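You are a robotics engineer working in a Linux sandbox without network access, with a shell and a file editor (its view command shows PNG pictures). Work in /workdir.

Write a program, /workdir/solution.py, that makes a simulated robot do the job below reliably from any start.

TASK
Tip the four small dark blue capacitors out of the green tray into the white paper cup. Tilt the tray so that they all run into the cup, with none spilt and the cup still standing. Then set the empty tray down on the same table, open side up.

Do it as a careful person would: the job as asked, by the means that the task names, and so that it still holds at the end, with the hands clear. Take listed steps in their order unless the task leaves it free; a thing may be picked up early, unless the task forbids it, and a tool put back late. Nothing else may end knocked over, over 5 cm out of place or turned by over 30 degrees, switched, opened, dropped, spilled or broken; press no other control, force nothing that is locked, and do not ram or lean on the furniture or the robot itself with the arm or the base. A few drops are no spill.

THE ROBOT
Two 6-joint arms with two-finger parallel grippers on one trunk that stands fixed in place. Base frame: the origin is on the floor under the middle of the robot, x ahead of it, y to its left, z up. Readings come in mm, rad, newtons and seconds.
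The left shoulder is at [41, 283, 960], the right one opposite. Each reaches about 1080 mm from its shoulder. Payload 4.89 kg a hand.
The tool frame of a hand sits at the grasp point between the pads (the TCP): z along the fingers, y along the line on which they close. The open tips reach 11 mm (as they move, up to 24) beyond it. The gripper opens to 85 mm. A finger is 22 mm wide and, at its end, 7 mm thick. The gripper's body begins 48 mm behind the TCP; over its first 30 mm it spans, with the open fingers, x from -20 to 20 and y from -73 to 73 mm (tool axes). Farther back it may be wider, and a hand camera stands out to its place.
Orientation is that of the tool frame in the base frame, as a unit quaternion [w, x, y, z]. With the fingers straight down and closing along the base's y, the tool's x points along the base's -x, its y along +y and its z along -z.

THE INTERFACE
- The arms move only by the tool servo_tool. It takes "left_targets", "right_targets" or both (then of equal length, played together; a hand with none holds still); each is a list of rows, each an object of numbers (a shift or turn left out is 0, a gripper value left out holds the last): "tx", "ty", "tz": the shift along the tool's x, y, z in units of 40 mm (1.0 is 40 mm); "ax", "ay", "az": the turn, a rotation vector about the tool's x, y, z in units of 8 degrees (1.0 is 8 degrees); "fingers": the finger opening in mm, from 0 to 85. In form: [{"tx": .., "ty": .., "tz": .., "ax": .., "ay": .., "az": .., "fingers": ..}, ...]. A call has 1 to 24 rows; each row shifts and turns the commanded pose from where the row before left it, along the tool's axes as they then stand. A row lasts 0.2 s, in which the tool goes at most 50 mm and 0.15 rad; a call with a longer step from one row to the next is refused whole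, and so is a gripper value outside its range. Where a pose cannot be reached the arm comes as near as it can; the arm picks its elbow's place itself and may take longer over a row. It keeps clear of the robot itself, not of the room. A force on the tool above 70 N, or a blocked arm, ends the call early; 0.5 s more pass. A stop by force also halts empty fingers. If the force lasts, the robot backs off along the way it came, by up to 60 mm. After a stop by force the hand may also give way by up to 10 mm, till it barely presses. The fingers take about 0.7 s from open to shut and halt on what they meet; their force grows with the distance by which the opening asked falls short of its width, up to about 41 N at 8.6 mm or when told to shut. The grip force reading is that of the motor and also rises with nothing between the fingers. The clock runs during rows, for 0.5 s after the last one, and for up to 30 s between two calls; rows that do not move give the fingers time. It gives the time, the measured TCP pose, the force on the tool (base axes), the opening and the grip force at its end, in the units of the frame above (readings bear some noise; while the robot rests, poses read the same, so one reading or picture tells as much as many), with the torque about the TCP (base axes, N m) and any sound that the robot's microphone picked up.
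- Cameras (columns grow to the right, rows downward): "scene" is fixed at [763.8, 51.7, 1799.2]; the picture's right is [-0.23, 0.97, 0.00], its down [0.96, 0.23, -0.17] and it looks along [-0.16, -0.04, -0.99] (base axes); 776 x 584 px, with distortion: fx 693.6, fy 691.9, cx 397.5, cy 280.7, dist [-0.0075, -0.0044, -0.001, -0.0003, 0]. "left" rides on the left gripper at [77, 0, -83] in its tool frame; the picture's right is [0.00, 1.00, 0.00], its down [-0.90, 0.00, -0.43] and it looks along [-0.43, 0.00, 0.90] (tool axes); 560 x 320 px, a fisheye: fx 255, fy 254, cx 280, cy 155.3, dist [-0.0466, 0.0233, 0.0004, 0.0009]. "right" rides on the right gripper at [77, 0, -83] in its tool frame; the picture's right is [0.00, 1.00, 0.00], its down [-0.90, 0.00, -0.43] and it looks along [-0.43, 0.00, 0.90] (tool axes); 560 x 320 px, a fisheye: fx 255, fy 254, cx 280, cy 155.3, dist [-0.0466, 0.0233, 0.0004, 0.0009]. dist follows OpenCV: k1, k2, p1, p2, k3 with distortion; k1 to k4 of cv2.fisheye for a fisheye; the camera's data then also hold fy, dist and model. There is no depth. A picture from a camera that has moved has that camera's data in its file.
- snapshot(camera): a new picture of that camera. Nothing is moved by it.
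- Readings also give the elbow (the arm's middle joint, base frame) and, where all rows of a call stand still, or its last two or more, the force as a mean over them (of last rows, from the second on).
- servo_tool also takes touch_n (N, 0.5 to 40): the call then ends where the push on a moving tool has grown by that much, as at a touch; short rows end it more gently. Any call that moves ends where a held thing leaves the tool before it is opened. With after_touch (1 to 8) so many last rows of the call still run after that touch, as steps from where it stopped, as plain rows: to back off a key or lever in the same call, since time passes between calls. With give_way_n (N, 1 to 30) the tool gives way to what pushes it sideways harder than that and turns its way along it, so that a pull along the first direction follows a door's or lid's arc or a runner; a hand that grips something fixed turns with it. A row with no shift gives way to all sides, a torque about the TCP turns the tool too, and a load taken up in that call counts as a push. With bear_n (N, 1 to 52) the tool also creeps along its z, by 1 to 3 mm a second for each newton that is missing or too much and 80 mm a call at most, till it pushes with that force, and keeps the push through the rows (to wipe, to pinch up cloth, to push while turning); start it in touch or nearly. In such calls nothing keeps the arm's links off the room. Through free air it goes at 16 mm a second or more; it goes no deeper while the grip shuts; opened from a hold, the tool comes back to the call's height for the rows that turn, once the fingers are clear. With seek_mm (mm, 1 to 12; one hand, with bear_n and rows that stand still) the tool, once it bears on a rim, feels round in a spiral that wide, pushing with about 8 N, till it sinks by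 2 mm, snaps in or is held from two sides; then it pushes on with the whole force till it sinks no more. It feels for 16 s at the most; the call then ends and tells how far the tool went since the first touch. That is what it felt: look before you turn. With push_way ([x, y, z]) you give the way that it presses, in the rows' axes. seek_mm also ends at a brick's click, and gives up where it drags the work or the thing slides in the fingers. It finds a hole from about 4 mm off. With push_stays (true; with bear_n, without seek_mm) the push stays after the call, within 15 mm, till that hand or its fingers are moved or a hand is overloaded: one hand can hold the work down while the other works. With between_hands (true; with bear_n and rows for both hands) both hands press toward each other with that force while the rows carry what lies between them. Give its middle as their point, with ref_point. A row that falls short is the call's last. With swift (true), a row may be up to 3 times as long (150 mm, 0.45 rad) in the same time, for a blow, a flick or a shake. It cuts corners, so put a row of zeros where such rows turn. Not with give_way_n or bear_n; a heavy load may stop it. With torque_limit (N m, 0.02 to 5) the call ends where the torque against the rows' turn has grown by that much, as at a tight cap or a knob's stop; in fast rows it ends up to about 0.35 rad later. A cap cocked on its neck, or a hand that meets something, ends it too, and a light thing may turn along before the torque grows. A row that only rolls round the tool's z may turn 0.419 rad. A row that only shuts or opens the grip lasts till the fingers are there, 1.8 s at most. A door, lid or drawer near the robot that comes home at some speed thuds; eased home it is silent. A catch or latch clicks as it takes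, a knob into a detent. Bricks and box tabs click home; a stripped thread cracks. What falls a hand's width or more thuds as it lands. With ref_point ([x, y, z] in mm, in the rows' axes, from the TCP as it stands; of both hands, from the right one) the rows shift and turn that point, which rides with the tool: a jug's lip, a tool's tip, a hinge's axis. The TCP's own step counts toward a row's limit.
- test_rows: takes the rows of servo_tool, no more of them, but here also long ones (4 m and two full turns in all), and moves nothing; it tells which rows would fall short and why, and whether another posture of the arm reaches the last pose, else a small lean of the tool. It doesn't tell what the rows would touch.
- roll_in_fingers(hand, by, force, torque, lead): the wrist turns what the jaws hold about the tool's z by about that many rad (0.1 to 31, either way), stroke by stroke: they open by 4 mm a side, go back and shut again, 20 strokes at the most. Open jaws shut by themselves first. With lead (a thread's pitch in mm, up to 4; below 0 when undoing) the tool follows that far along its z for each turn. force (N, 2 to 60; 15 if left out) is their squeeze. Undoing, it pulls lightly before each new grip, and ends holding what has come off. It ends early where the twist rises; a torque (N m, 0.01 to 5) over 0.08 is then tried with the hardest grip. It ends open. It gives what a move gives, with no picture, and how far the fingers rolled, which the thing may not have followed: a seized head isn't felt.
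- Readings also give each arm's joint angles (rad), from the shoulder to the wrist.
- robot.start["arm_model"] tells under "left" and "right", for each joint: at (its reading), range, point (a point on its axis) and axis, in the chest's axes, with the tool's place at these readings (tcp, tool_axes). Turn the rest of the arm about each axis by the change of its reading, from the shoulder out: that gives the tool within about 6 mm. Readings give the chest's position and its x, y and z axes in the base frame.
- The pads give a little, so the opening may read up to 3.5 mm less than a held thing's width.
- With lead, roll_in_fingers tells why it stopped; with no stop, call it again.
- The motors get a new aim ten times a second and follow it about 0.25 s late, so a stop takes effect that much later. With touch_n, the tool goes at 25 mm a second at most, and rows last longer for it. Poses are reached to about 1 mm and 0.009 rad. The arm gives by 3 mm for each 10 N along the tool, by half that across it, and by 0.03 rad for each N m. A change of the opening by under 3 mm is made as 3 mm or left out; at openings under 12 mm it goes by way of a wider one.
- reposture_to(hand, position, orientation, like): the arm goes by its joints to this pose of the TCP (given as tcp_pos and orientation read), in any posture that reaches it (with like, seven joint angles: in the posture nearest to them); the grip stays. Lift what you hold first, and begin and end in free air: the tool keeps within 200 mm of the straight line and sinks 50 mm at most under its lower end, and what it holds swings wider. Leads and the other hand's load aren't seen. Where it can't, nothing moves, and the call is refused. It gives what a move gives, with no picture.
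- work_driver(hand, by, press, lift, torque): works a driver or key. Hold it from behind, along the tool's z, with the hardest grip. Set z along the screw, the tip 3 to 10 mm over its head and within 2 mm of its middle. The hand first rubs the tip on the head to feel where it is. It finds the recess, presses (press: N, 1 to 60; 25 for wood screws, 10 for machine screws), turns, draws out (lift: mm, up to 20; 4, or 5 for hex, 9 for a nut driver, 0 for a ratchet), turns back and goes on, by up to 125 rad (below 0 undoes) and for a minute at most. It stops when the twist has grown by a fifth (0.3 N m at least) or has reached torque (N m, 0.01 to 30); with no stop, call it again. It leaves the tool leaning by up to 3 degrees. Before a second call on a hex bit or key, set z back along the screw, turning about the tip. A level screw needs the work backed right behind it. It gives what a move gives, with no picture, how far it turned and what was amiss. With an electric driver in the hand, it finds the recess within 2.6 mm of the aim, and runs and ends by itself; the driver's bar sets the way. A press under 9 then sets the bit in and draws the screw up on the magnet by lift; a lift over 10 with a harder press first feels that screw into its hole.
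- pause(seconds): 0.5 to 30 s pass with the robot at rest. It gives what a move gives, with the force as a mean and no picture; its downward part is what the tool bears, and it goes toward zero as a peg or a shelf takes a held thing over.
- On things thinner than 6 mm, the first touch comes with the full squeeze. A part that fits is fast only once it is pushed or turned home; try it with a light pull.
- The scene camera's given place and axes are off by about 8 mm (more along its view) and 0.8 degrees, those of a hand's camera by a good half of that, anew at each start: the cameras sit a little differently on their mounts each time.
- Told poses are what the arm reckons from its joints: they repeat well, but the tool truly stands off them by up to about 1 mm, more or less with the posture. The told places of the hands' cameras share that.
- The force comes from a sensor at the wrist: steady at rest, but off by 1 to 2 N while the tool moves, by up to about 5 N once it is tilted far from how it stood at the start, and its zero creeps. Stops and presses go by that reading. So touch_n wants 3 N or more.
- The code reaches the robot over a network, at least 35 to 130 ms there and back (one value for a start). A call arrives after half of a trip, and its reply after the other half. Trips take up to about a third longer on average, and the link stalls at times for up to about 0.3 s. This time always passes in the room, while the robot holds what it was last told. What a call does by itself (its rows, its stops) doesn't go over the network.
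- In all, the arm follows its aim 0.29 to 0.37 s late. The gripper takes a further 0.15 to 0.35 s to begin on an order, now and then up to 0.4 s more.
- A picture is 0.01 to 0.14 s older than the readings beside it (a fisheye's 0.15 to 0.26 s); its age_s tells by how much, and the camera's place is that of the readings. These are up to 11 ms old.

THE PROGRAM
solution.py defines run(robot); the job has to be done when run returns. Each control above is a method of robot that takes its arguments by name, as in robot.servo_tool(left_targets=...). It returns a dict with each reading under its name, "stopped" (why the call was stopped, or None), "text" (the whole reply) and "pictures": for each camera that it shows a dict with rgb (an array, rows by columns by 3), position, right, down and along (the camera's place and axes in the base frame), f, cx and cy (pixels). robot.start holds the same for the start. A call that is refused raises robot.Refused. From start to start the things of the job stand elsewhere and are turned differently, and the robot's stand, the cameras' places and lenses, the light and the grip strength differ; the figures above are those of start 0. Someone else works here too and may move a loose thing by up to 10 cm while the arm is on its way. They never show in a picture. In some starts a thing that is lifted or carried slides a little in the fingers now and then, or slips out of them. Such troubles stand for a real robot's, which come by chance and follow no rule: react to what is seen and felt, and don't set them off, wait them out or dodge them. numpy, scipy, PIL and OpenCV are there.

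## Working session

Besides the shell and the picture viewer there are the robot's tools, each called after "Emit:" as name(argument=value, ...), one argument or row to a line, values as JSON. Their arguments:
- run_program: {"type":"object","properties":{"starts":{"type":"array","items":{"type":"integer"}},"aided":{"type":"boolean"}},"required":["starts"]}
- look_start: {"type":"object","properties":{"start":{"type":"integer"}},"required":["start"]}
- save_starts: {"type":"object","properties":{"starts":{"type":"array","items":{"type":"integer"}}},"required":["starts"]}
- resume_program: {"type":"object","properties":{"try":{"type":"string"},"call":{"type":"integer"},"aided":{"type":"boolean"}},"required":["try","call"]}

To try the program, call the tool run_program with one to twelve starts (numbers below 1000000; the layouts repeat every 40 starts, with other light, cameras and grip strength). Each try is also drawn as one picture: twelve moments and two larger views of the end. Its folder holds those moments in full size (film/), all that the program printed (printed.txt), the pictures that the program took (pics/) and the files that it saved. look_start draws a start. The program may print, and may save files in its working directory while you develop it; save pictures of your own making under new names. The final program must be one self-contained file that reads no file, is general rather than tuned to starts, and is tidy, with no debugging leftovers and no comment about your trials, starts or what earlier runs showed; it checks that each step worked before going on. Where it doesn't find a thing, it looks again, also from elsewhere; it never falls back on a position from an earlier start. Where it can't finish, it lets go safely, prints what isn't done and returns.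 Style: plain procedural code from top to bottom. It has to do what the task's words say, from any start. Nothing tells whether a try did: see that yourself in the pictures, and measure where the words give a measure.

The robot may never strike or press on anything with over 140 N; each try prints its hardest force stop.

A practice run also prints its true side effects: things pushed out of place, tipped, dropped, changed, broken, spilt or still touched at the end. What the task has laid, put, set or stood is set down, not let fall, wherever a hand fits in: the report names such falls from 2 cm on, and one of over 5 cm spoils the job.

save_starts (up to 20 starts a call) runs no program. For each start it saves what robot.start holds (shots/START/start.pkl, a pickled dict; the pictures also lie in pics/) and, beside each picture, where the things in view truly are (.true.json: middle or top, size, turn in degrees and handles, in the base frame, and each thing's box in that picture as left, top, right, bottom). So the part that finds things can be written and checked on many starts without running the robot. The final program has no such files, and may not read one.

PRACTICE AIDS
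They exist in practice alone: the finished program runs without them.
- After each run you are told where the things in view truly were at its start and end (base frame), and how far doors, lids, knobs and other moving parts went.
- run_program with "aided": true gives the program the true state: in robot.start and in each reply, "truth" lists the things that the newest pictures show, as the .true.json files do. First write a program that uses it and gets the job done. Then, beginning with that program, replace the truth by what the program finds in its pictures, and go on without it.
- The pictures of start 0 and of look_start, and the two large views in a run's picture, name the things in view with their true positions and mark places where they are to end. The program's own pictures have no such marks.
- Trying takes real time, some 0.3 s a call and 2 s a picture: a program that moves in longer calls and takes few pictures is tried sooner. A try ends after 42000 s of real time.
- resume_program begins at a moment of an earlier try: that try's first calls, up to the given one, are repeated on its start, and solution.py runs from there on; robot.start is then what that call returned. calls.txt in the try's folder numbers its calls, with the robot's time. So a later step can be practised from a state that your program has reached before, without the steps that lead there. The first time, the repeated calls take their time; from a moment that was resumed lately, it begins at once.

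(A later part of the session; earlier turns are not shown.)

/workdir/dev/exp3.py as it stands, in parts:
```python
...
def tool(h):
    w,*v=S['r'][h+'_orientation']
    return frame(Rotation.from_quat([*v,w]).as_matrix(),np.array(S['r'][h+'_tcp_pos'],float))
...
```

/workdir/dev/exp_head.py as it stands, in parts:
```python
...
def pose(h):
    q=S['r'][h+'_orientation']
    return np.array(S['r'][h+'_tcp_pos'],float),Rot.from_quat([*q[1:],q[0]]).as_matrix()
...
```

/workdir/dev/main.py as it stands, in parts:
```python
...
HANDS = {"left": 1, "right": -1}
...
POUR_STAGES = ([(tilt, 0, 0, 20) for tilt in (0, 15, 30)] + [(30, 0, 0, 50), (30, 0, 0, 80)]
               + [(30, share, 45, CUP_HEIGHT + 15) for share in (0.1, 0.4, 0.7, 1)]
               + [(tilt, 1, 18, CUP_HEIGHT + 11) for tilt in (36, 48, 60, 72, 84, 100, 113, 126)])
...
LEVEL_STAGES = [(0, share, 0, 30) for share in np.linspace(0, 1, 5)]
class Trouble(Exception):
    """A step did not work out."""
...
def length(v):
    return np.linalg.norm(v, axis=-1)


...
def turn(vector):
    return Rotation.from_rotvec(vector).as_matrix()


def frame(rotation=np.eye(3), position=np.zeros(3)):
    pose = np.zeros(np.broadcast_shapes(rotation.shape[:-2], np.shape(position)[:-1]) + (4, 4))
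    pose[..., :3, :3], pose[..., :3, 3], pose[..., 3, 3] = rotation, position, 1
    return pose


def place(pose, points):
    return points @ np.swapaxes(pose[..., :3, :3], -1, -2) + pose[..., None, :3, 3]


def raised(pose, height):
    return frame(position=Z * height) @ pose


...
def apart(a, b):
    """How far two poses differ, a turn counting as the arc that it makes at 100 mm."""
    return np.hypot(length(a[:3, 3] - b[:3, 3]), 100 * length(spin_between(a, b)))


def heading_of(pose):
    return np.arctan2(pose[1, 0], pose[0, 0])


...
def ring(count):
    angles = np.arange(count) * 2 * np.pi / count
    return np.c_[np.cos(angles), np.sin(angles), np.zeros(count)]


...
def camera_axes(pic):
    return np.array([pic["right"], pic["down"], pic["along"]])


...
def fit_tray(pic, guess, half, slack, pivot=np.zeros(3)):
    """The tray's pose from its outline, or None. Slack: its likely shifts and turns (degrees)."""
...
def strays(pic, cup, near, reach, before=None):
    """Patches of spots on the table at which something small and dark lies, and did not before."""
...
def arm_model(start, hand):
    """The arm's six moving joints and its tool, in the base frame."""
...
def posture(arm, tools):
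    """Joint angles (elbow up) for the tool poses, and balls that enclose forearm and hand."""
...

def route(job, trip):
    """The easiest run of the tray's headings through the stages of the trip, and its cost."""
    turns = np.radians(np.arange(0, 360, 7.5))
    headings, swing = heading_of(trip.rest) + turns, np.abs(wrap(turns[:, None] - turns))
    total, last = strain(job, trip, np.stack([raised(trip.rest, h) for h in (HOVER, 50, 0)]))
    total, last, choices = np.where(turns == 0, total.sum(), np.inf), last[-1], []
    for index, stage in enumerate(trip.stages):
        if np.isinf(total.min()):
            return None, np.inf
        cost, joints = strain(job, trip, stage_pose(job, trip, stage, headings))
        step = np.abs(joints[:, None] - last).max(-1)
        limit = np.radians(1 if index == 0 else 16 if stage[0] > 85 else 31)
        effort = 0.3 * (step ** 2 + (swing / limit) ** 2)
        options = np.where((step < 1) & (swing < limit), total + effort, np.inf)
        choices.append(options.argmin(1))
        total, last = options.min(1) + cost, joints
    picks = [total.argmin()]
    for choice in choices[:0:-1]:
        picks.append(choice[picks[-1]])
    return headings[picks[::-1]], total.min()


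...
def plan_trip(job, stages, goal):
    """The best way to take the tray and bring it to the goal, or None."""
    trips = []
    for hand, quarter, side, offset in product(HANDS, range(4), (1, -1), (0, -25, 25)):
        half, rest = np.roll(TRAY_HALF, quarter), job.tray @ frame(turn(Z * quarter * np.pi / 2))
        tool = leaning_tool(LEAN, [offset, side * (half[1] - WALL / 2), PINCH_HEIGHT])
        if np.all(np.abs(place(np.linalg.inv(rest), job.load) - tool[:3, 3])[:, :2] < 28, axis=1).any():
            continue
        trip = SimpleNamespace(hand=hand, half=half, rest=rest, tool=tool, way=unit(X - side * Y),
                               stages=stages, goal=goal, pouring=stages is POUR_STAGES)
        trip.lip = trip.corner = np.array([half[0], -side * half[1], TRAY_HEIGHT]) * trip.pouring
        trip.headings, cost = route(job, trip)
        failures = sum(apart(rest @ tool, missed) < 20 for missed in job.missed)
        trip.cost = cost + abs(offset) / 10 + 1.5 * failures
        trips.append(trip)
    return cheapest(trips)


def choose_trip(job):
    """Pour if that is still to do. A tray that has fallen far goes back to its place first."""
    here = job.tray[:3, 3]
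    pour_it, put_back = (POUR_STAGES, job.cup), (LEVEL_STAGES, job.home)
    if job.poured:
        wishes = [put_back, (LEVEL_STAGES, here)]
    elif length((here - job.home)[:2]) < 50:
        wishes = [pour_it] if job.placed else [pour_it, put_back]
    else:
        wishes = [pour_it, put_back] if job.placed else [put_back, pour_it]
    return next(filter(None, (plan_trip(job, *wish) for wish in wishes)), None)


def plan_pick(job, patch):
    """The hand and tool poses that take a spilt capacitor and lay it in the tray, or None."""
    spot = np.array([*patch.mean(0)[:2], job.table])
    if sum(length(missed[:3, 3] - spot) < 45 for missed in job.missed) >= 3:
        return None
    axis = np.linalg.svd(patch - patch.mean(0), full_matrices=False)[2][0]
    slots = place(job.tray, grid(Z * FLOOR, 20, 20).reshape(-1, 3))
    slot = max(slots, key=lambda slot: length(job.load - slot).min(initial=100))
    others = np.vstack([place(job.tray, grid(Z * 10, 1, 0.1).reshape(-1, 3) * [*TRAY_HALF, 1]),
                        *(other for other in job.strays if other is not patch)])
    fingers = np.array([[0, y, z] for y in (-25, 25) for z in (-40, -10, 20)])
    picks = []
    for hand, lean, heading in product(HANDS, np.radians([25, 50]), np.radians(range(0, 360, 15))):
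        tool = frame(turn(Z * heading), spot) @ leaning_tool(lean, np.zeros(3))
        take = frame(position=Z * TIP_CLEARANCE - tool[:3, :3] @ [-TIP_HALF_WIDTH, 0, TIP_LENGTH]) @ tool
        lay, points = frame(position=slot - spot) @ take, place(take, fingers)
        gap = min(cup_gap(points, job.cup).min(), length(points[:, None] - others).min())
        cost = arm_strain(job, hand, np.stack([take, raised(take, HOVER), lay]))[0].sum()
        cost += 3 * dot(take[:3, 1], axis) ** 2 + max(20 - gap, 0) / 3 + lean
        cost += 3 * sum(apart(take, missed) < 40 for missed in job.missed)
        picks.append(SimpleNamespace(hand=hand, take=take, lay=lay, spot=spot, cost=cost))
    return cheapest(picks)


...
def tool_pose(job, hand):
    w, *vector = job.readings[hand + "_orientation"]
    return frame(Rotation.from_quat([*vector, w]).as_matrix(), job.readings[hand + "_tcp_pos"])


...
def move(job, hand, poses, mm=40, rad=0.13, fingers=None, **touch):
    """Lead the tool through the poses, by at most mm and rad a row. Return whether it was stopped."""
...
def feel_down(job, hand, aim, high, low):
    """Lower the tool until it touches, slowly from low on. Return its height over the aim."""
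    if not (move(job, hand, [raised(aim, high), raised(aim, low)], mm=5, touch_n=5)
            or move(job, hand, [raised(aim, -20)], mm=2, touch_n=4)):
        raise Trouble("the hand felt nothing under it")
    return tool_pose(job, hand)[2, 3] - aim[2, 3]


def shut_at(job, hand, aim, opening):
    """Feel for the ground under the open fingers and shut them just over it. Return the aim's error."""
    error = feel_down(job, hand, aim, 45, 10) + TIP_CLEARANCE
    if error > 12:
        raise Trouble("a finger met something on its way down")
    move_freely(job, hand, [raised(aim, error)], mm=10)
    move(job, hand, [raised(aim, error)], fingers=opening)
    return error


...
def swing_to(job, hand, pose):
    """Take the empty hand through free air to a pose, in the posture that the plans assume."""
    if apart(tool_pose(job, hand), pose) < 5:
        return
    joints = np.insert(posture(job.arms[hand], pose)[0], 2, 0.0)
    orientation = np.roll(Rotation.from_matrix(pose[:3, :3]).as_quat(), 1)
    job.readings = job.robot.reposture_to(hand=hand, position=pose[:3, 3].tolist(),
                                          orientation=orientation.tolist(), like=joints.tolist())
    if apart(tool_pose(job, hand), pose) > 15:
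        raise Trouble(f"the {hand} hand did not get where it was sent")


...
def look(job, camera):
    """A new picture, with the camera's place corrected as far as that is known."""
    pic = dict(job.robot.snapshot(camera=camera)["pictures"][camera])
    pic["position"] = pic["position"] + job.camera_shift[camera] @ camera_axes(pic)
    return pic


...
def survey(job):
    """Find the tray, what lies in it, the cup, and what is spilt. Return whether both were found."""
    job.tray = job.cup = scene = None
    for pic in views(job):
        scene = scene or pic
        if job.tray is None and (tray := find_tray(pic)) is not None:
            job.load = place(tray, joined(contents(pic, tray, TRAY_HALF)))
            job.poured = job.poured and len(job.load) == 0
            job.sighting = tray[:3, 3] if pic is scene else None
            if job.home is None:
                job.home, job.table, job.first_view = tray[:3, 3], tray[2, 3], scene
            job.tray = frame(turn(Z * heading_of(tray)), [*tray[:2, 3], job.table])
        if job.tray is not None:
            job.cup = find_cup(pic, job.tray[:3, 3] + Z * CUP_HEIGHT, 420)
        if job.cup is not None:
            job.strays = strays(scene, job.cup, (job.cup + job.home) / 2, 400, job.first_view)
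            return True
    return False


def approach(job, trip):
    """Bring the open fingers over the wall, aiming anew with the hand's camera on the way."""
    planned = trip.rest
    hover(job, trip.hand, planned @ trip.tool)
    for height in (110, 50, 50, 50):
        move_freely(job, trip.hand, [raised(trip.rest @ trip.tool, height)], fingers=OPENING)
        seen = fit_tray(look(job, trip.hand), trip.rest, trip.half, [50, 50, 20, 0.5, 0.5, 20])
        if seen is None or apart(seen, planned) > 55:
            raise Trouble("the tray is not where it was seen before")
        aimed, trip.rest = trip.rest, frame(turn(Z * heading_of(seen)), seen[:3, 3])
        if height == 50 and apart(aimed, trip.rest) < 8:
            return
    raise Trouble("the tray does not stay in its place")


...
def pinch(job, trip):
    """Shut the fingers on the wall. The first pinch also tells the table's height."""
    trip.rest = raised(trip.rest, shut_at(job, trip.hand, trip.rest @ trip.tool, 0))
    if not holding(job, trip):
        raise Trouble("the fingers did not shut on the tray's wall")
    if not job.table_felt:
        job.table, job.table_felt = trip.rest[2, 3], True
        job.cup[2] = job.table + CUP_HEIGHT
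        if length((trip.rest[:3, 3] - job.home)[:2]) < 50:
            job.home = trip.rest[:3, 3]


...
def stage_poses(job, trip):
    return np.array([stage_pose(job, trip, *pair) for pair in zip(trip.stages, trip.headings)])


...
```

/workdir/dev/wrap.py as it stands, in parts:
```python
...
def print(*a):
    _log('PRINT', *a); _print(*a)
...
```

```bash
cd /workdir/dev; python3 - <<'EOF'
s=open('main.py').read()
def rep(a,b):
    global s
    assert s.count(a)==1,(s.count(a),a)
    s=s.replace(a,b)
rep("""    picks = [total.argmin()]
""","""    if not trip.pouring:
        total = total + 30 * askew(job, turns) ** 2
    picks = [total.argmin()]
""")
rep("""def route(job, trip):""",'''def askew(job, turned_by=0.0):
    """The sine of the angle between the tray's heading and the one it had at first."""
    return np.sin(heading_of(job.tray) + turned_by - heading_of(job.home))


def route(job, trip):''')
a=s.index('def choose_trip'); b=s.index('def plan_pick')
s=s[:a]+'''def choose_trip(job):
    """Pour if that is still to do. A tray that lies badly for it goes back to its place first."""
    here, home = job.tray[:3, 3], job.home[:3, 3]
    astray = length(here - home) + 100 * abs(askew(job))
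    pour_it, put_back = (POUR_STAGES, job.cup), (LEVEL_STAGES, home)
    if job.poured:
        wishes = [put_back, (LEVEL_STAGES, here)]
    elif astray > 60 and not job.placed:
        wishes = [put_back, pour_it]
    else:
        wishes = [pour_it, put_back] if astray > 12 or not job.placed else [pour_it]
    return next(filter(None, (plan_trip(job, *wish) for wish in wishes)), None)


'''+s[b:]
rep("job.home, job.table, job.first_view = tray[:3, 3], tray[2, 3], scene","job.home, job.table, job.first_view = tray, tray[2, 3], scene")
rep("job.strays = strays(scene, job.cup, (job.cup + job.home) / 2, 400, job.first_view)","between = (job.cup + job.home[:3, 3]) / 2\n            job.strays = strays(scene, job.cup, between, 400, job.first_view)")
rep("""        if length((trip.rest[:3, 3] - job.home)[:2]) < 50:
            job.home = trip.rest[:3, 3]
""","""        if length((trip.rest - job.home)[:2, 3]) < 55:
            job.home[:3, 3] = trip.rest[:3, 3]
        job.home[2, 3] = job.table
""")
rep("""    joints = np.insert(posture(job.arms[hand], pose)[0], 2, 0.0)
    orientation = np.roll(Rotation.from_matrix(pose[:3, :3]).as_quat(), 1)
    job.readings = job.robot.reposture_to(hand=hand, position=pose[:3, 3].tolist(),
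                                          orientation=orientation.tolist(), like=joints.tolist())
""","""    goal = dict(hand=hand, position=pose[:3, 3].tolist(),
                orientation=np.roll(Rotation.from_matrix(pose[:3, :3]).as_quat(), 1).tolist(),
                like=np.insert(posture(job.arms[hand], pose)[0], 2, 0.0).tolist())
    try:
        job.readings = job.robot.reposture_to(**goal)
    except job.robot.Refused:
        move(job, hand, [frame(tool_pose(job, hand)[:3, :3], pose[:3, 3])])
        job.readings = job.robot.reposture_to(**goal)
""")
open('main.py','w').write(s)
EOF
grep -n "job.home\|job.sighting" main.py
cat > ev_plan.py <<'EOF'
import main
from main import *
import pickle,time,sys
from multiprocessing import Pool
np.set_printoptions(suppress=True,linewidth=220,precision=1)
st=pickle.load(open('/workdir/shots/8/start.pkl','rb'))
arms={h:arm_model(st,h) for h in HANDS}
def one(a):
    home,tray,cup,load,placed=a
    job=SimpleNamespace(arms=arms,tray=tray,table=740.,cup=cup,missed=[],home=home,poured=False,placed=placed)
    seq=''
    for i in range(4):
        job.load=place(job.tray,load)
        t=choose_trip(job)
        if t is None: return seq+'X',np.inf
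        if t.pouring: return seq+'P',t.cost
        seq+='L'; job.tray=stage_poses(job,t)[-1]@np.linalg.inv(t.rest)@job.tray; job.tray[2,3]=740; job.placed=True
    return seq+'X',np.inf
if __name__=='__main__':
  with Pool(2) as P:
    rng=np.random.default_rng(0)
    L=[(x,y) for x in(710,760,810,860) for y in(20,70,120,170,220)]
    H=lambda x,y:frame(turn(Z*np.pi/2),[x,y,740.]); no=np.zeros((0,3))
    for what in sys.argv[1:]:
        A=[]
        for i in range(120):
            x,y=L[rng.integers(20)]; a=rng.uniform(0,6.28); d=rng.uniform(50,100)*np.array([np.cos(a),np.sin(a),0]); d[0]=max(d[0],-60)
            if what=='drop':
                x,y=L[rng.integers(10,20)]
                load=np.c_[rng.uniform(-70,70,4),rng.uniform(-55,55,4),np.ones(4)*14]
                load=np.vstack([load+o for o in ring(6)*9])
                A.append((H(x,y),frame(turn(Z*(np.pi/2+rng.uniform(-.5,.5))),np.array([x,y,740.])+d*.3),np.array([x+19,y-221,832.]),load,False))
            else: A.append((H(x,y),frame(turn(Z*(np.pi/2+(what=='tray')*rng.uniform(-.4,.4))),np.array([x,y,740.])+d*(what=='tray')),np.array([x+19,y-221,832.])+d*(what=='cup'),no,True))
        o=P.map(one,A); bad=[(a[1][:2,3].round().tolist(),a[2][:2].round().tolist(),r[0]) for a,r in zip(A,o) if r[0][-1]!='P']
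        from collections import Counter
        print('  ',what,Counter(r[0] for r in o),np.percentile([min(r[1],99) for r in o],[50,90]),*bad,sep='\n     ')
EOF
python3 ev_plan.py drop tray
```

```text
408:    return np.sin(heading_of(job.tray) + turned_by - heading_of(job.home))
459:    here, home = job.tray[:3, 3], job.home[:3, 3]
614:            job.sighting = tray[:3, 3] if pic is scene else None
615:            if job.home is None:
616:                job.home, job.table, job.first_view = tray, tray[2, 3], scene
621:            between = (job.cup + job.home[:3, 3]) / 2
654:        if length((trip.rest - job.home)[:2, 3]) < 55:
655:            job.home[:3, 3] = trip.rest[:3, 3]
656:        job.home[2, 3] = job.table
670:    if job.sighting is not None and length((trip.rest[:3, 3] - job.sighting)[:2]) < 55:
671:        job.camera_shift["scene"] += camera_axes(job.first_view) @ (trip.rest[:3, 3] - job.sighting)
  
     drop
     Counter({'P': 85, 'LP': 32, 'LX': 3})
     [1.9 4.7]
     ([884.0, 232.0], [879.0, -1.0], 'LX')
     ([877.0, 154.0], [879.0, -51.0], 'LX')
     ([875.0, 64.0], [879.0, -151.0], 'LX')
  
     tray
     Counter({'P': 116, 'LP': 4})
     [0.5 1.9]
```

```bash
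cd /workdir/dev; python3 - <<'EOF'
s=open('main.py').read()
def rep(a,b):
    global s
    assert s.count(a)==1,(s.count(a),a)
    s=s.replace(a,b)
rep("""        if length((trip.rest - job.home)[:2, 3]) < 55:
            job.home[:3, 3] = trip.rest[:3, 3]
        job.home[2, 3] = job.table
""","""        felt = trip.rest if length((trip.rest - job.home)[:2, 3]) < 55 else job.home
        job.home = frame(job.home[:3, :3], [*felt[:2, 3], job.table])
""")
rep("""        if np.all(np.abs(place(np.linalg.inv(rest), job.load) - tool[:3, 3])[:, :2] < 28, axis=1).any():
            continue
""","""        from_tips = place(np.linalg.inv(rest), job.load)[:, :2] - (tool[:2, 3] + [8, 0])
        crowded = np.all(np.abs(from_tips) < [24, 28], axis=1).any()
""")
rep("trip.cost = cost + abs(offset) / 10 + 1.5 * failures","trip.cost = cost + abs(offset) / 10 + 1.5 * failures + 20 * crowded")
open('main.py','w').write(s)
EOF
python3 ev_plan.py drop; cd ..; cat dev/main.py dev/wrap.py > solution.py
```

```text
  
     drop
     Counter({'P': 93, 'LP': 27})
     [1.9 4.8]
```

Emit:
run_program(
  starts=[86,132,133,134,135,136,137,138,139,160,161,162],
)

```text
start 86: the program ran to its end; ended at 68 s after 37 calls; force stops 0; side effects: none; picture: runs/015_start86/film.png
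truly, at the start (base frame, mm): print tray middle [760.0, 220.0, 755.0], turned -90.0 degrees; paper cup middle [779.0, -1.0, 786.0], turned 177.0 degrees; capacitor middle [760.0, 200.0, 755.0], turned 180.0 degrees; capacitor middle [760.0, 240.0, 755.0], turned 180.0 degrees; capacitor middle [780.0, 220.0, 755.0], turned 180.0 degrees; capacitor middle [740.0, 220.0, 755.0], turned 180.0 degrees; third wall-side table top top [995.0, 634.0, 740.0], turned -89.0 degrees
truly, at the end (base frame, mm): print tray middle [765.0, 223.0, 755.0], turned -90.0 degrees; paper cup middle [771.0, -6.0, 786.0], turned 175.0 degrees; capacitor middle [761.0, 0.0, 752.0], turned 50.0 degrees; capacitor middle [779.0, 4.0, 752.0], turned 59.0 degrees; capacitor middle [777.0, -17.0, 752.0], turned -11.0 degrees; third wall-side table top top [995.0, 634.0, 740.0], turned -89.0 degrees
Done.

start 132: the program ran to its end; ended at 67 s after 37 calls; force stops 0; side effects: none; picture: runs/015_start132/film.png
truly, at the start (base frame, mm): print tray middle [760.0, 170.0, 755.0], turned -90.0 degrees; paper cup middle [779.0, -51.0, 786.0], turned 177.0 degrees; capacitor middle [760.0, 150.0, 755.0], turned 180.0 degrees; capacitor middle [760.0, 190.0, 755.0], turned 180.0 degrees; capacitor middle [780.0, 170.0, 755.0], turned 180.0 degrees; capacitor middle [740.0, 170.0, 755.0], turned 180.0 degrees; third wall-side table top top [995.0, 584.0, 740.0], turned -89.0 degrees
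truly, at the end (base frame, mm): print tray middle [760.0, 174.0, 755.0], turned -91.0 degrees; paper cup middle [777.0, -53.0, 786.0], turned 177.0 degrees; capacitor middle [766.0, -65.0, 767.0], turned 64.0 degrees; capacitor middle [789.0, -52.0, 752.0], turned 66.0 degrees; capacitor middle [771.0, -38.0, 757.0], turned 81.0 degrees; capacitor middle [773.0, -59.0, 752.0], turned 44.0 degrees; third wall-side table top top [995.0, 584.0, 740.0], turned -89.0 degrees
Done.

start 133: the program ran to its end; ended at 118 s after 68 calls; force stops 0; side effects: none; picture: runs/015_start133/film.png
truly, at the start (base frame, mm): print tray middle [710.0, 120.0, 755.0], turned -90.0 degrees; paper cup middle [729.0, -101.0, 786.0], turned 177.0 degrees; capacitor middle [710.0, 100.0, 755.0], turned 180.0 degrees; capacitor middle [710.0, 140.0, 755.0], turned 180.0 degrees; capacitor middle [730.0, 120.0, 755.0], turned 180.0 degrees; capacitor middle [690.0, 120.0, 755.0], turned 180.0 degrees; third wall-side table top top [945.0, 534.0, 740.0], turned -89.0 degrees
truly, at the end (base frame, mm): print tray middle [712.0, 123.0, 755.0], turned -92.0 degrees; paper cup middle [727.0, -101.0, 786.0], turned -177.0 degrees; capacitor middle [723.0, -114.0, 774.0], turned 168.0 degrees; capacitor middle [741.0, -111.0, 757.0], turned -144.0 degrees; capacitor middle [725.0, -86.0, 753.0], turned 106.0 degrees; capacitor middle [722.0, -116.0, 757.0], turned -158.0 degrees; third wall-side table top top [945.0, 534.0, 740.0], turned -89.0 degrees
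Looking again: a finger met something on its way down.
Looking again: the tray has left the fingers.
Done.

start 134: the program ran to its end; ended at 63 s after 37 calls; force stops 0; side effects: none; picture: runs/015_start134/film.png
truly, at the start (base frame, mm): print tray middle [760.0, 120.0, 755.0], turned -90.0 degrees; paper cup middle [779.0, -101.0, 786.0], turned 177.0 degrees; capacitor middle [760.0, 100.0, 755.0], turned 180.0 degrees; capacitor middle [760.0, 140.0, 755.0], turned 180.0 degrees; capacitor middle [780.0, 120.0, 755.0], turned 180.0 degrees; capacitor middle [740.0, 120.0, 755.0], turned 180.0 degrees; third wall-side table top top [995.0, 534.0, 740.0], turned -89.0 degrees
truly, at the end (base frame, mm): print tray middle [764.0, 116.0, 755.0], turned -90.0 degrees; paper cup middle [780.0, -106.0, 786.0], turned 178.0 degrees; capacitor middle [787.0, -109.0, 753.0], turned -118.0 degrees; capacitor middle [763.0, -103.0, 757.0], turned 37.0 degrees; capacitor middle [779.0, -121.0, 757.0], turned 65.0 degrees; capacitor middle [781.0, -91.0, 752.0], turned 91.0 degrees; third wall-side table top top [995.0, 534.0, 740.0], turned -89.0 degrees
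Done.

start 135: the program ran to its end; ended at 63 s after 37 calls; force stops 0; side effects: none; picture: runs/015_start135/film.png
truly, at the start (base frame, mm): print tray middle [760.0, 220.0, 755.0], turned -90.0 degrees; paper cup middle [779.0, 0.0, 786.0], turned 177.0 degrees; capacitor middle [760.0, 200.0, 755.0], turned -180.0 degrees; capacitor middle [760.0, 240.0, 755.0], turned -180.0 degrees; capacitor middle [780.0, 220.0, 755.0], turned -180.0 degrees; capacitor middle [740.0, 220.0, 755.0], turned -180.0 degrees; third wall-side table top top [995.0, 634.0, 740.0], turned -89.0 degrees
truly, at the end (base frame, mm): print tray middle [756.0, 218.0, 755.0], turned -91.0 degrees; paper cup middle [775.0, -4.0, 786.0], turned 178.0 degrees; capacitor middle [779.0, 6.0, 752.0], turned 146.0 degrees; capacitor middle [777.0, -19.0, 752.0], turned 101.0 degrees; capacitor middle [791.0, 1.0, 757.0], turned 32.0 degrees; third wall-side table top top [995.0, 634.0, 740.0], turned -89.0 degrees
Done.

start 136: the program ran to its end; ended at 64 s after 37 calls; force stops 0; side effects: none; picture: runs/015_start136/film.png
truly, at the start (base frame, mm): print tray middle [710.0, 170.0, 755.0], turned -90.0 degrees; paper cup middle [729.0, -50.0, 786.0], turned 177.0 degrees; capacitor middle [710.0, 150.0, 755.0], turned -180.0 degrees; capacitor middle [710.0, 190.0, 755.0], turned -180.0 degrees; capacitor middle [730.0, 170.0, 755.0], turned -180.0 degrees; capacitor middle [690.0, 170.0, 755.0], turned -180.0 degrees; third wall-side table top top [945.0, 584.0, 740.0], turned -89.0 degrees
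truly, at the end (base frame, mm): print tray middle [710.0, 169.0, 755.0], turned -90.0 degrees; paper cup middle [724.0, -54.0, 786.0], turned 179.0 degrees; capacitor middle [720.0, -69.0, 757.0], turned 6.0 degrees; capacitor middle [722.0, -55.0, 757.0], turned 179.0 degrees; capacitor middle [736.0, -58.0, 752.0], turned -31.0 degrees; capacitor middle [717.0, -42.0, 753.0], turned -46.0 degrees; third wall-side table top top [945.0, 584.0, 740.0], turned -89.0 degrees
Done.

start 137: the program ran to its end; ended at 191 s after 116 calls; force stops 0; side effects: none; picture: runs/015_start137/film.png
truly, at the start (base frame, mm): print tray middle [810.0, 70.0, 755.0], turned -90.0 degrees; paper cup middle [829.0, -150.0, 786.0], turned 177.0 degrees; capacitor middle [810.0, 50.0, 755.0], turned -180.0 degrees; capacitor middle [810.0, 90.0, 755.0], turned -180.0 degrees; capacitor middle [830.0, 70.0, 755.0], turned -180.0 degrees; capacitor middle [790.0, 70.0, 755.0], turned -180.0 degrees; third wall-side table top top [1045.0, 484.0, 740.0], turned -89.0 degrees
truly, at the end (base frame, mm): print tray middle [806.0, 126.0, 755.0], turned -112.0 degrees; paper cup middle [832.0, -146.0, 786.0], turned 176.0 degrees; capacitor middle [847.0, -141.0, 753.0], turned -156.0 degrees; capacitor middle [831.0, -158.0, 752.0], turned 178.0 degrees; capacitor middle [823.0, -130.0, 760.0], turned 21.0 degrees; capacitor middle [823.0, -141.0, 752.0], turned -92.0 degrees; third wall-side table top top [1045.0, 484.0, 740.0], turned -89.0 degrees
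Looking again: the tray has left the fingers.
Looking again: the tray has left the fingers.
Putting the tray down: the tray has slid too far in the fingers.
Putting the tray down: the tray has slid too far in the fingers.
Done.

start 138: the program ran to its end; ended at 66 s after 37 calls; force stops 0; side effects: none; picture: runs/015_start138/film.png
truly, at the start (base frame, mm): print tray middle [760.0, 20.0, 755.0], turned -90.0 degrees; paper cup middle [779.0, -201.0, 786.0], turned 177.0 degrees; capacitor middle [760.0, 0.0, 755.0], turned 180.0 degrees; capacitor middle [760.0, 40.0, 755.0], turned 180.0 degrees; capacitor middle [780.0, 20.0, 755.0], turned 180.0 degrees; capacitor middle [740.0, 20.0, 755.0], turned 180.0 degrees; third wall-side table top top [995.0, 434.0, 740.0], turned -89.0 degrees
truly, at the end (base frame, mm): print tray middle [760.0, 20.0, 755.0], turned -91.0 degrees; paper cup middle [778.0, -203.0, 786.0], turned 176.0 degrees; capacitor middle [784.0, -218.0, 752.0], turned -68.0 degrees; capacitor middle [788.0, -196.0, 752.0], turned 154.0 degrees; capacitor middle [768.0, -211.0, 757.0], turned 35.0 degrees; capacitor middle [774.0, -194.0, 752.0], turned 162.0 degrees; third wall-side table top top [995.0, 434.0, 740.0], turned -89.0 degrees
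Done.

start 139: the program ran to its end; ended at 408 s after 222 calls; force stops 0; side effects: none; picture: runs/015_start139/film.png
truly, at the start (base frame, mm): print tray middle [860.0, 170.0, 755.0], turned -90.0 degrees; paper cup middle [879.0, -51.0, 786.0], turned 177.0 degrees; capacitor middle [860.0, 150.0, 755.0], turned 180.0 degrees; capacitor middle [860.0, 190.0, 755.0], turned 180.0 degrees; capacitor middle [880.0, 170.0, 755.0], turned 180.0 degrees; capacitor middle [840.0, 170.0, 755.0], turned 180.0 degrees; third wall-side table top top [1095.0, 583.0, 740.0], turned -89.0 degrees
truly, at the end (base frame, mm): print tray middle [860.0, 170.0, 755.0], turned -90.0 degrees; paper cup middle [879.0, -51.0, 786.0], turned 177.0 degrees; capacitor middle [860.0, 150.0, 755.0], turned -180.0 degrees; capacitor middle [860.0, 190.0, 755.0], turned -180.0 degrees; capacitor middle [880.0, 170.0, 755.0], turned -180.0 degrees; capacitor middle [840.0, 170.0, 755.0], turned -180.0 degrees; third wall-side table top top [1095.0, 583.0, 740.0], turned -89.0 degrees
Looking again: a finger met something on its way down.
Looking again: a finger met something on its way down.
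Looking again: a finger met something on its way down.
Looking again: a finger met something on its way down.
Looking again: a finger met something on its way down.
Looking again: a finger met something on its way down.
Looking again: a finger met something on its way down.
Looking again: a finger met something on its way down.
Looking again: a finger met something on its way down.
Looking again: a finger met something on its way down.
Looking again: a finger met something on its way down.
Looking again: a finger met something on its way down.
Looking again: a finger met something on its way down.
Looking again: a finger met something on its way down.
Looking again: a finger met something on its way down.
Looking again: a finger met something on its way down.
Looking again: a finger met something on its way down.
Looking again: a finger met something on its way down.
Looking again: a finger met something on its way down.
Looking again: a finger met something on its way down.
Not done: the tray is not tipped out into the cup.

start 160: the program ran to its end; ended at 126 s after 76 calls; force stops 0; side effects: none; picture: runs/015_start160/film.png
truly, at the start (base frame, mm): print tray middle [810.0, 220.0, 755.0], turned -90.0 degrees; paper cup middle [829.0, -1.0, 786.0], turned 177.0 degrees; capacitor middle [810.0, 200.0, 755.0], turned 180.0 degrees; capacitor middle [810.0, 240.0, 755.0], turned 180.0 degrees; capacitor middle [830.0, 220.0, 755.0], turned 180.0 degrees; capacitor middle [790.0, 220.0, 755.0], turned 180.0 degrees; third wall-side table top top [1045.0, 634.0, 740.0], turned -89.0 degrees
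truly, at the end (base frame, mm): print tray middle [841.0, 228.0, 755.0], turned -98.0 degrees; paper cup middle [826.0, -3.0, 786.0], turned 177.0 degrees; capacitor middle [815.0, -8.0, 774.0], turned 140.0 degrees; capacitor middle [832.0, 7.0, 753.0], turned -123.0 degrees; capacitor middle [831.0, -13.0, 752.0], turned -121.0 degrees; third wall-side table top top [1045.0, 634.0, 740.0], turned -89.0 degrees
truly, parts that move: laptop lid turns from 0 (shut) to 135 (open) degrees: 108 at the start, 108 to 108 on the way, 108 at the end
Putting the tray down: the tray has slid too far in the fingers.
Looking again: the tray has left the fingers.
Done.

start 161: the program ran to its end; ended at 69 s after 37 calls; force stops 0; side effects: none; picture: runs/015_start161/film.png
truly, at the start (base frame, mm): print tray middle [810.0, 170.0, 755.0], turned -90.0 degrees; paper cup middle [829.0, -51.0, 786.0], turned 177.0 degrees; capacitor middle [810.0, 150.0, 755.0], turned 180.0 degrees; capacitor middle [810.0, 190.0, 755.0], turned 180.0 degrees; capacitor middle [830.0, 170.0, 755.0], turned 180.0 degrees; capacitor middle [790.0, 170.0, 755.0], turned 180.0 degrees; third wall-side table top top [1045.0, 584.0, 740.0], turned -89.0 degrees
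truly, at the end (base frame, mm): print tray middle [812.0, 167.0, 755.0], turned -90.0 degrees; paper cup middle [825.0, -57.0, 786.0], turned 178.0 degrees; capacitor middle [821.0, -61.0, 757.0], turned 77.0 degrees; capacitor middle [836.0, -51.0, 752.0], turned 115.0 degrees; capacitor middle [840.0, -65.0, 757.0], turned -165.0 degrees; capacitor middle [810.0, -67.0, 757.0], turned 73.0 degrees; third wall-side table top top [1045.0, 584.0, 740.0], turned -89.0 degrees
Done.

start 162: the program ran to its end; ended at 67 s after 38 calls; force stops 0; side effects: none; picture: runs/015_start162/film.png
truly, at the start (base frame, mm): print tray middle [860.0, 120.0, 755.0], turned -90.0 degrees; paper cup middle [879.0, -101.0, 786.0], turned 177.0 degrees; capacitor middle [860.0, 100.0, 755.0], turned 180.0 degrees; capacitor middle [860.0, 140.0, 755.0], turned 180.0 degrees; capacitor middle [880.0, 120.0, 755.0], turned 180.0 degrees; capacitor middle [840.0, 120.0, 755.0], turned 180.0 degrees; third wall-side table top top [1095.0, 533.0, 740.0], turned -89.0 degrees
truly, at the end (base frame, mm): print tray middle [860.0, 119.0, 755.0], turned -91.0 degrees; paper cup middle [876.0, -103.0, 786.0], turned 177.0 degrees; capacitor middle [860.0, -112.0, 776.0], turned -19.0 degrees; capacitor middle [888.0, -102.0, 753.0], turned 100.0 degrees; capacitor middle [866.0, -88.0, 757.0], turned -159.0 degrees; capacitor middle [870.0, -101.0, 757.0], turned 84.0 degrees; third wall-side table top top [1095.0, 533.0, 740.0], turned -89.0 degrees
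Done.
```

```bash
cd /workdir; sed -n 1,42p runs/015_start139/log.txt | cut -c1-200; echo; sed -n 1,20p runs/015_start133/log.txt | cut -c1-200
```

```text
1 repos left 0 t 1.7 [399.7, 480.1, 1200.0] F [-0.1, -0.6, -0.2] w 85.3 0.0  
2 repos right 0 t 3.6 [399.8, -480.1, 1200.0] F [0.2, -0.1, 0.4] w 85.3 0.1  
3 snap scene [] []
    find_tray [866.8 178.5 743.3] [ 0.  -0.1 89.9]
    find_cup [882.6 -43.8 835.3]
    survey load 557 strays []
    plan_trip ('left', True, np.float64(1.4), array([ 0. , 63.5, 30. ]), array([-90., -90., -90., -83., -75., -68., -60., -60., -60., -60., -60., -68., -83., -98., -98., -98., -98.]))
4 repos left 0 t 8.2 [930.4, 177.9, 953.2] F [1.2, 1.2, -2.1] w 85.3 0.0  
5 servo left 5 t 9.9 [929.7, 178.9, 883.9] F [1.2, 1.1, -1.8] w 32.5 0.1  
6 snap left [] 
7 servo left 5 t 11.8 [925.2, 163.6, 805.7] F [1.5, 0.9, -1.8] w 32.5 0.1  
8 snap left [] 
    approach [861.  164.5 726. ] [ -0.   -0.  -90.4]
9 servo left 10 t 14.6 [924.7, 165.0, 767.1] F [1.0, 0.3, 1.2] w 32.5 0.1  
10 servo left 17 t 15.8 [924.7, 165.0, 767.3] F [0.5, 0.3, -0.9] w 32.5 0.3  stopped in row 3 (left hand): the force on the tool changed by as much as was asked; the commanded pose now li
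11 servo left 4 t 17.3 [924.7, 165.0, 767.3] F [1.3, 0.5, -1.9] w 32.5 0.2  
12 servo left 12 t 20.5 [924.1, 165.2, 952.8] F [1.2, 1.2, -2.5] w 32.5 0.0  
PRINT Looking again: a finger met something on its way down.
13 repos left 0 t 23.6 [399.7, 479.9, 1200.3] F [0.4, 0.3, 0.1] w 32.5 0.2  
14 snap scene [] []
    find_tray [867.2 178.8 742.5] [ 0.1 -0.1 89.9]
    find_cup [882.7 -43.5 835.3]
    survey load 540 strays []
    plan_trip ('left', True, np.float64(2.9), array([ 0. , 63.5, 30. ]), array([-90., -90., -90., -83., -75., -68., -60., -60., -60., -60., -60., -68., -83., -98., -98., -98., -98.]))
15 repos left 0 t 28.0 [931.2, 178.1, 953.2] F [1.4, 0.7, -1.9] w 32.5 0.1  
16 servo left 5 t 29.8 [929.9, 179.2, 883.3] F [1.4, 0.8, -1.9] w 32.5 0.1  
17 snap left [] 
18 servo left 5 t 31.6 [924.9, 164.9, 805.4] F [0.8, 0.6, -2.2] w 32.5 0.1  
19 snap left [] 
    approach [861.1 164.7 726.4] [ -0.   -0.  -90.3]
20 servo left 10 t 34.5 [925.3, 164.6, 767.2] F [1.2, 0.7, -1.4] w 32.5 0.0  
21 servo left 17 t 35.7 [925.3, 164.6, 767.1] F [1.4, 0.5, -1.0] w 32.5 0.0  stopped in row 3 (left hand): the force on the tool changed by as much as was asked; the commanded pose now li
22 servo left 4 t 37.2 [925.3, 164.6, 767.2] F [1.2, 0.7, -1.7] w 32.5 0.8  
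23 servo left 12 t 40.4 [925.4, 164.2, 952.5] F [1.1, 0.4, -2.4] w 32.5 0.1  
PRINT Looking again: a finger met something on its way down.
24 repos left 0 t 43.5 [399.9, 480.3, 1200.2] F [0.2, 0.4, 0.4] w 32.5 0.1  
25 snap scene [] []
    find_tray [867.  178.6 743.1] [ 0.  -0.1 89.9]
    find_cup [883.9 -44.2 835.3]
    survey load 560 strays []
    plan_trip ('left', True, np.float64(3.6), array([-25. ,  63.5,  30. ]), array([-90., -90., -90., -90., -83., -83., -75., -68., -68., -68., -68., -75., -83., -98., -98., -98., -98.]))
26 repos left 0 t 47.8 [930.3, 203.1, 953.3] F [1.1, 0.7, -1.9] w 32.5 0.0  

1 repos left 0 t 1.8 [399.6, 479.9, 1200.3] F [0.2, -0.4, 0.1] w 85.1 0.0  
2 repos right 0 t 3.5 [399.4, -479.8, 1199.7] F [0.7, -0.1, 0.3] w 85.1 0.0  
3 snap scene [] []
    find_tray [720.7 115.5 751.2] [-0.  -0.1 89.4]
    find_cup [ 735.  -103.6  843.2]
    survey load 445 strays []
    plan_trip ('left', True, np.float64(0.4), array([ 0. , 63.5, 30. ]), array([-91., -91., -91., -91., -91., -91., -91., -91., -91., -91., -98., -98., -98., -98., -98., -98., -98.]))
4 repos left 0 t 8.2 [784.0, 114.8, 961.3] F [0.5, -0.1, 0.8] w 85.1 0.0  
5 servo left 5 t 10.0 [784.3, 114.8, 891.3] F [0.6, -0.4, 1.5] w 31.5 0.0  
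6 snap left [] 
7 servo left 6 t 12.1 [769.6, 110.4, 802.1] F [0.8, 0.1, 0.9] w 31.5 0.0  
8 snap left [] 
    approach [706.3 111.4 722.4] [ -0.   -0.  -90.4]
9 servo left 10 t 14.9 [770.1, 111.0, 767.9] F [1.1, 0.6, 2.1] w 31.5 0.3  stopped in row 10 (left hand): the force on the tool changed by as much as was asked; the commanded pose now l
10 servo left 4 t 16.5 [770.0, 110.9, 768.0] F [1.1, 0.4, 1.5] w 31.5 0.0  
11 servo left 12 t 19.6 [769.2, 111.4, 961.1] F [0.6, -0.1, 0.1] w 31.5 0.1  
PRINT Looking again: a finger met something on its way down.
12 repos left 0 t 22.9 [400.2, 479.8, 1199.6] F [0.1, -0.3, 0.3] w 31.5 0.0  
13 snap scene [] []
    find_tray [720.8 115.4 751.2] [-0.  -0.1 89.5]
```

```bash
cd /workdir; grep -v "snap\|load_seen\|repos" runs/015_start137/log.txt | cut -c1-135 | sed -n '12,200p' | grep -v "find_cup\|approach\|calibrate" | awk '/servo/ && !/stopped|thud/ {next} {print}'
```

```text
    watch centre [810.9  67.2 774.8] slide [ 0.   0.  -0.1] [-0.3  0.1 -0.1]
    watch centre [809.9  69.1 819.8] slide [0.5 0.1 4. ] [-0.2 -3.8 -0.2]
19 servo right 13 t 27.8 [828.0, 132.0, 921.2] F [-0.3, 0.3, -1.4] w 0.0 16.9  stopped in row 4 (right hand): the held thing left the t
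20 pause right 0 t 28.9 [828.0, 132.0, 921.2] F [0.0, 0.3, -1.4] w 0.0 16.7  
21 pause right 0 t 29.9 [828.0, 132.0, 921.2] F [0.1, 0.6, -1.4] w 0.0 17.1  
PRINT Looking again: the tray has left the fingers.
    find_tray [810.8 118.5 741.3] [-0.  -0.  68.8]
    survey load 682 strays []
    plan_trip ('right', False, np.float64(0.2), array([ 0. , 63.5, 30. ]), array([69., 76., 84., 84., 91.]))
32 servo right 16 t 50.7 [753.3, 148.6, 767.3] F [0.4, 1.0, -0.3] w 32.0 0.1  stopped in row 9 (right hand): the force on the tool chan
36 servo right 5 t 55.4 [753.7, 149.8, 800.2] F [-1.0, 1.1, -1.1] w 0.0 18.0  stopped in row 5 (right hand): the held thing left the to
37 pause right 0 t 56.4 [753.7, 149.9, 800.2] F [-0.8, 0.9, -1.3] w 0.0 18.8  
38 pause right 0 t 57.5 [753.7, 149.8, 800.2] F [-1.0, 0.8, -1.3] w 0.0 18.7  
PRINT Looking again: the tray has left the fingers.
    find_tray [809.9 128.7 740.2] [-0.  -0.  69.1]
    survey load 821 strays []
    plan_trip ('left', False, np.float64(0.3), array([  0. , -63.5,  30. ]), array([-111., -111., -103.,  -96.,  -88.]))
49 servo left 16 t 78.5 [748.1, 147.4, 766.6] F [-2.6, 2.3, 3.2] w 31.6 0.1  stopped in row 6 (left hand): the force on the tool change
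    watch centre [805.8 124.6 759.2] slide [-1.2 -1.3 21.5] [2.1 0.4 3.1]
PRINT Putting the tray down: the tray has slid too far in the fingers.
56 servo left 15 t 86.3 [745.5, 145.7, 789.0] F [-2.1, 1.6, 4.2] w 3.1 18.4  stopped in row 7 (left hand): the force on the tool change
    watch centre [807.3 125.  754.1] slide [-0.8 -1.2 20.6] [1.8 0.7 2.9]
    find_tray [804.4 124.  738.9] [-0.  -0.  69.1]
    survey load 793 strays []
    plan_trip ('left', True, np.float64(5.1), array([-25. ,  63.5,  30. ]), array([-111., -111., -111., -103.,  -96.,  -88.,  -81.,  -7
68 servo left 16 t 107.1 [876.5, 127.1, 766.4] F [-2.6, 1.0, 4.3] w 32.0 0.3  stopped in row 10 (left hand): the force on the tool chan
    watch centre [807.9 125.5 753.2] slide [ 0.5 -0.1 21.9] [-0.8  0.1  0.3]
PRINT Putting the tray down: the tray has slid too far in the fingers.
75 servo left 16 t 115.2 [876.3, 128.0, 790.5] F [-1.9, 1.0, 3.7] w 2.7 18.1  stopped in row 7 (left hand): the force on the tool chang
    watch centre [807.9 127.1 753.2] slide [ 0.7  0.  22.1] [-0.8 -0.  -0. ]
    find_tray [808.2 128.  739.1] [-0.  -0.  68.6]
    survey load 766 strays []
    plan_trip ('left', True, np.float64(2.3), array([  0. , -63.5,  30. ]), array([69., 61., 54., 46., 39., 31., 16.,  1., -6., -6., -6
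87 servo left 17 t 135.6 [864.7, 101.1, 766.5] F [-0.2, -0.8, -2.5] w 32.0 0.1  stopped in row 9 (left hand): the force on the tool cha
    watch centre [805.7 125.5 774.3] slide [-0.2  0.1 -0.4] [ 0.5 -0.2  0.1]
    watch centre [804.5 123.3 821.3] slide [0.5 0.3 2.5] [ 0.5 -1.6  0. ]
    watch centre [ 714.3 -223.7  908.8] slide [0.3 0.5 2.9] [ 0.6 -1.5 -0.2]
    watch centre [ 814.9 -191.8  945.9] slide [0.8 1.  3.1] [ 0.5 -1.5 -0.2]
    watch centre [ 818.7 -165.4  944.1] slide [1.5 1.  3. ] [ 0.9 -1.7 -0.2]
103 servo left 24 t 164.6 [873.4, -85.9, 956.4] F [-4.0, 1.2, 0.6] w 3.1 18.3 thud, thud, thud 
    watch centre [ 825.6 -119.2  930.3] slide [-0.2  1.4  0.3] [ 1.1 -2.1 -0.1]
    watch centre [807.3 130.9 767.4] slide [-3.1  0.   9.3] [ 0.8 -9.5  0.4]
111 servo left 16 t 182.8 [863.1, 98.2, 779.5] F [-0.1, 0.7, -1.8] w 3.1 18.8  stopped in row 7 (left hand): the force on the tool chan
    watch centre [805.1 124.2 755. ] slide [-3.2  0.   9.4] [ 0.7 -9.4  0.3]
    find_tray [803.8 125.6 737.5] [ 0.  -0.  68.7]
    survey load 0 strays []
PRINT Done.
```

```bash
cd /workdir/dev; python3 - <<'EOF'
import glob,re,numpy as np
e=[];s=[]
for d in sorted(glob.glob('/workdir/runs/0*')):
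    try: L=open(d+'/log.txt').read()
    except: continue
    m=re.search(r'approach \[(.*?)\]',L); k=re.search(r'find_tray \[(.*?)\]',L)
    if m and k and d.split('/')[-1]>'007': e.append(float(m.group(1).split()[2])-740); s.append(float(k.group(1).split()[2])-740)
e=np.array(e);s=np.array(s)
print(len(e),e.mean(),e.std(),e.min(),e.max(),'scene',s.mean(),s.std(),s.min(),s.max(),'blend',((2*e+s)/3).std(),np.abs((2*e+s)/3).max())
EOF
python3 - <<'EOF'
s=open('/workdir/dev/main.py').read()
def rep(a,b):
    global s
    assert s.count(a)==1,(s.count(a),a)
    s=s.replace(a,b)
rep("""        seen = fit_tray(look(job, trip.hand), trip.rest, trip.half, [50, 50, 20, 0.5, 0.5, 20])
        if seen is None or apart(seen, planned) > 55:
            raise Trouble("the tray is not where it was seen before")
        aimed, trip.rest = trip.rest, frame(turn(Z * heading_of(seen)), seen[:3, 3])
""","""        pic, aimed = look(job, trip.hand), trip.rest
        seen = fit_tray(pic, aimed, trip.half, [50, 50, 20, 0.5, 0.5, 20])
        if seen is None or apart(seen, planned) > 55:
            raise Trouble("the tray is not where it was seen before")
        # A camera is least sure of distance, so the table's height has a say in that.
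        rise = (job.table - seen[2, 3]) * (1 if job.table_felt else 0.4)
        trip.rest = frame(turn(Z * heading_of(seen)), seen[:3, 3] + rise * camera_axes(pic)[2] / pic["along"][2])
""")
rep("    if error > 12:\n","    if error > (12 if job.table_felt else 28):\n")
rep("move(job, hand, [raised(aim, -20)], mm=2, touch_n=4)","move(job, hand, [raised(aim, -30)], mm=2, touch_n=4)")
rep("""        trip.rest = frame(turn(Z * heading_of(seen)), seen[:3, 3] + rise * camera_axes(pic)[2] / pic["along"][2])
""","""        position = seen[:3, 3] + camera_axes(pic)[2] * rise / pic["along"][2]
        trip.rest = frame(turn(Z * heading_of(seen)), position)
""")
open('/workdir/dev/main.py','w').write(s)
EOF
cd ..; cat dev/main.py dev/wrap.py > solution.py
```

```text
75 -0.33199999999999363 5.700506644150155 -17.600000000000023 12.700000000000045 scene 4.286666666666662 9.55227488902803 -13.600000000000023 29.5 blend 5.077831480387064 18.30000000000003
```

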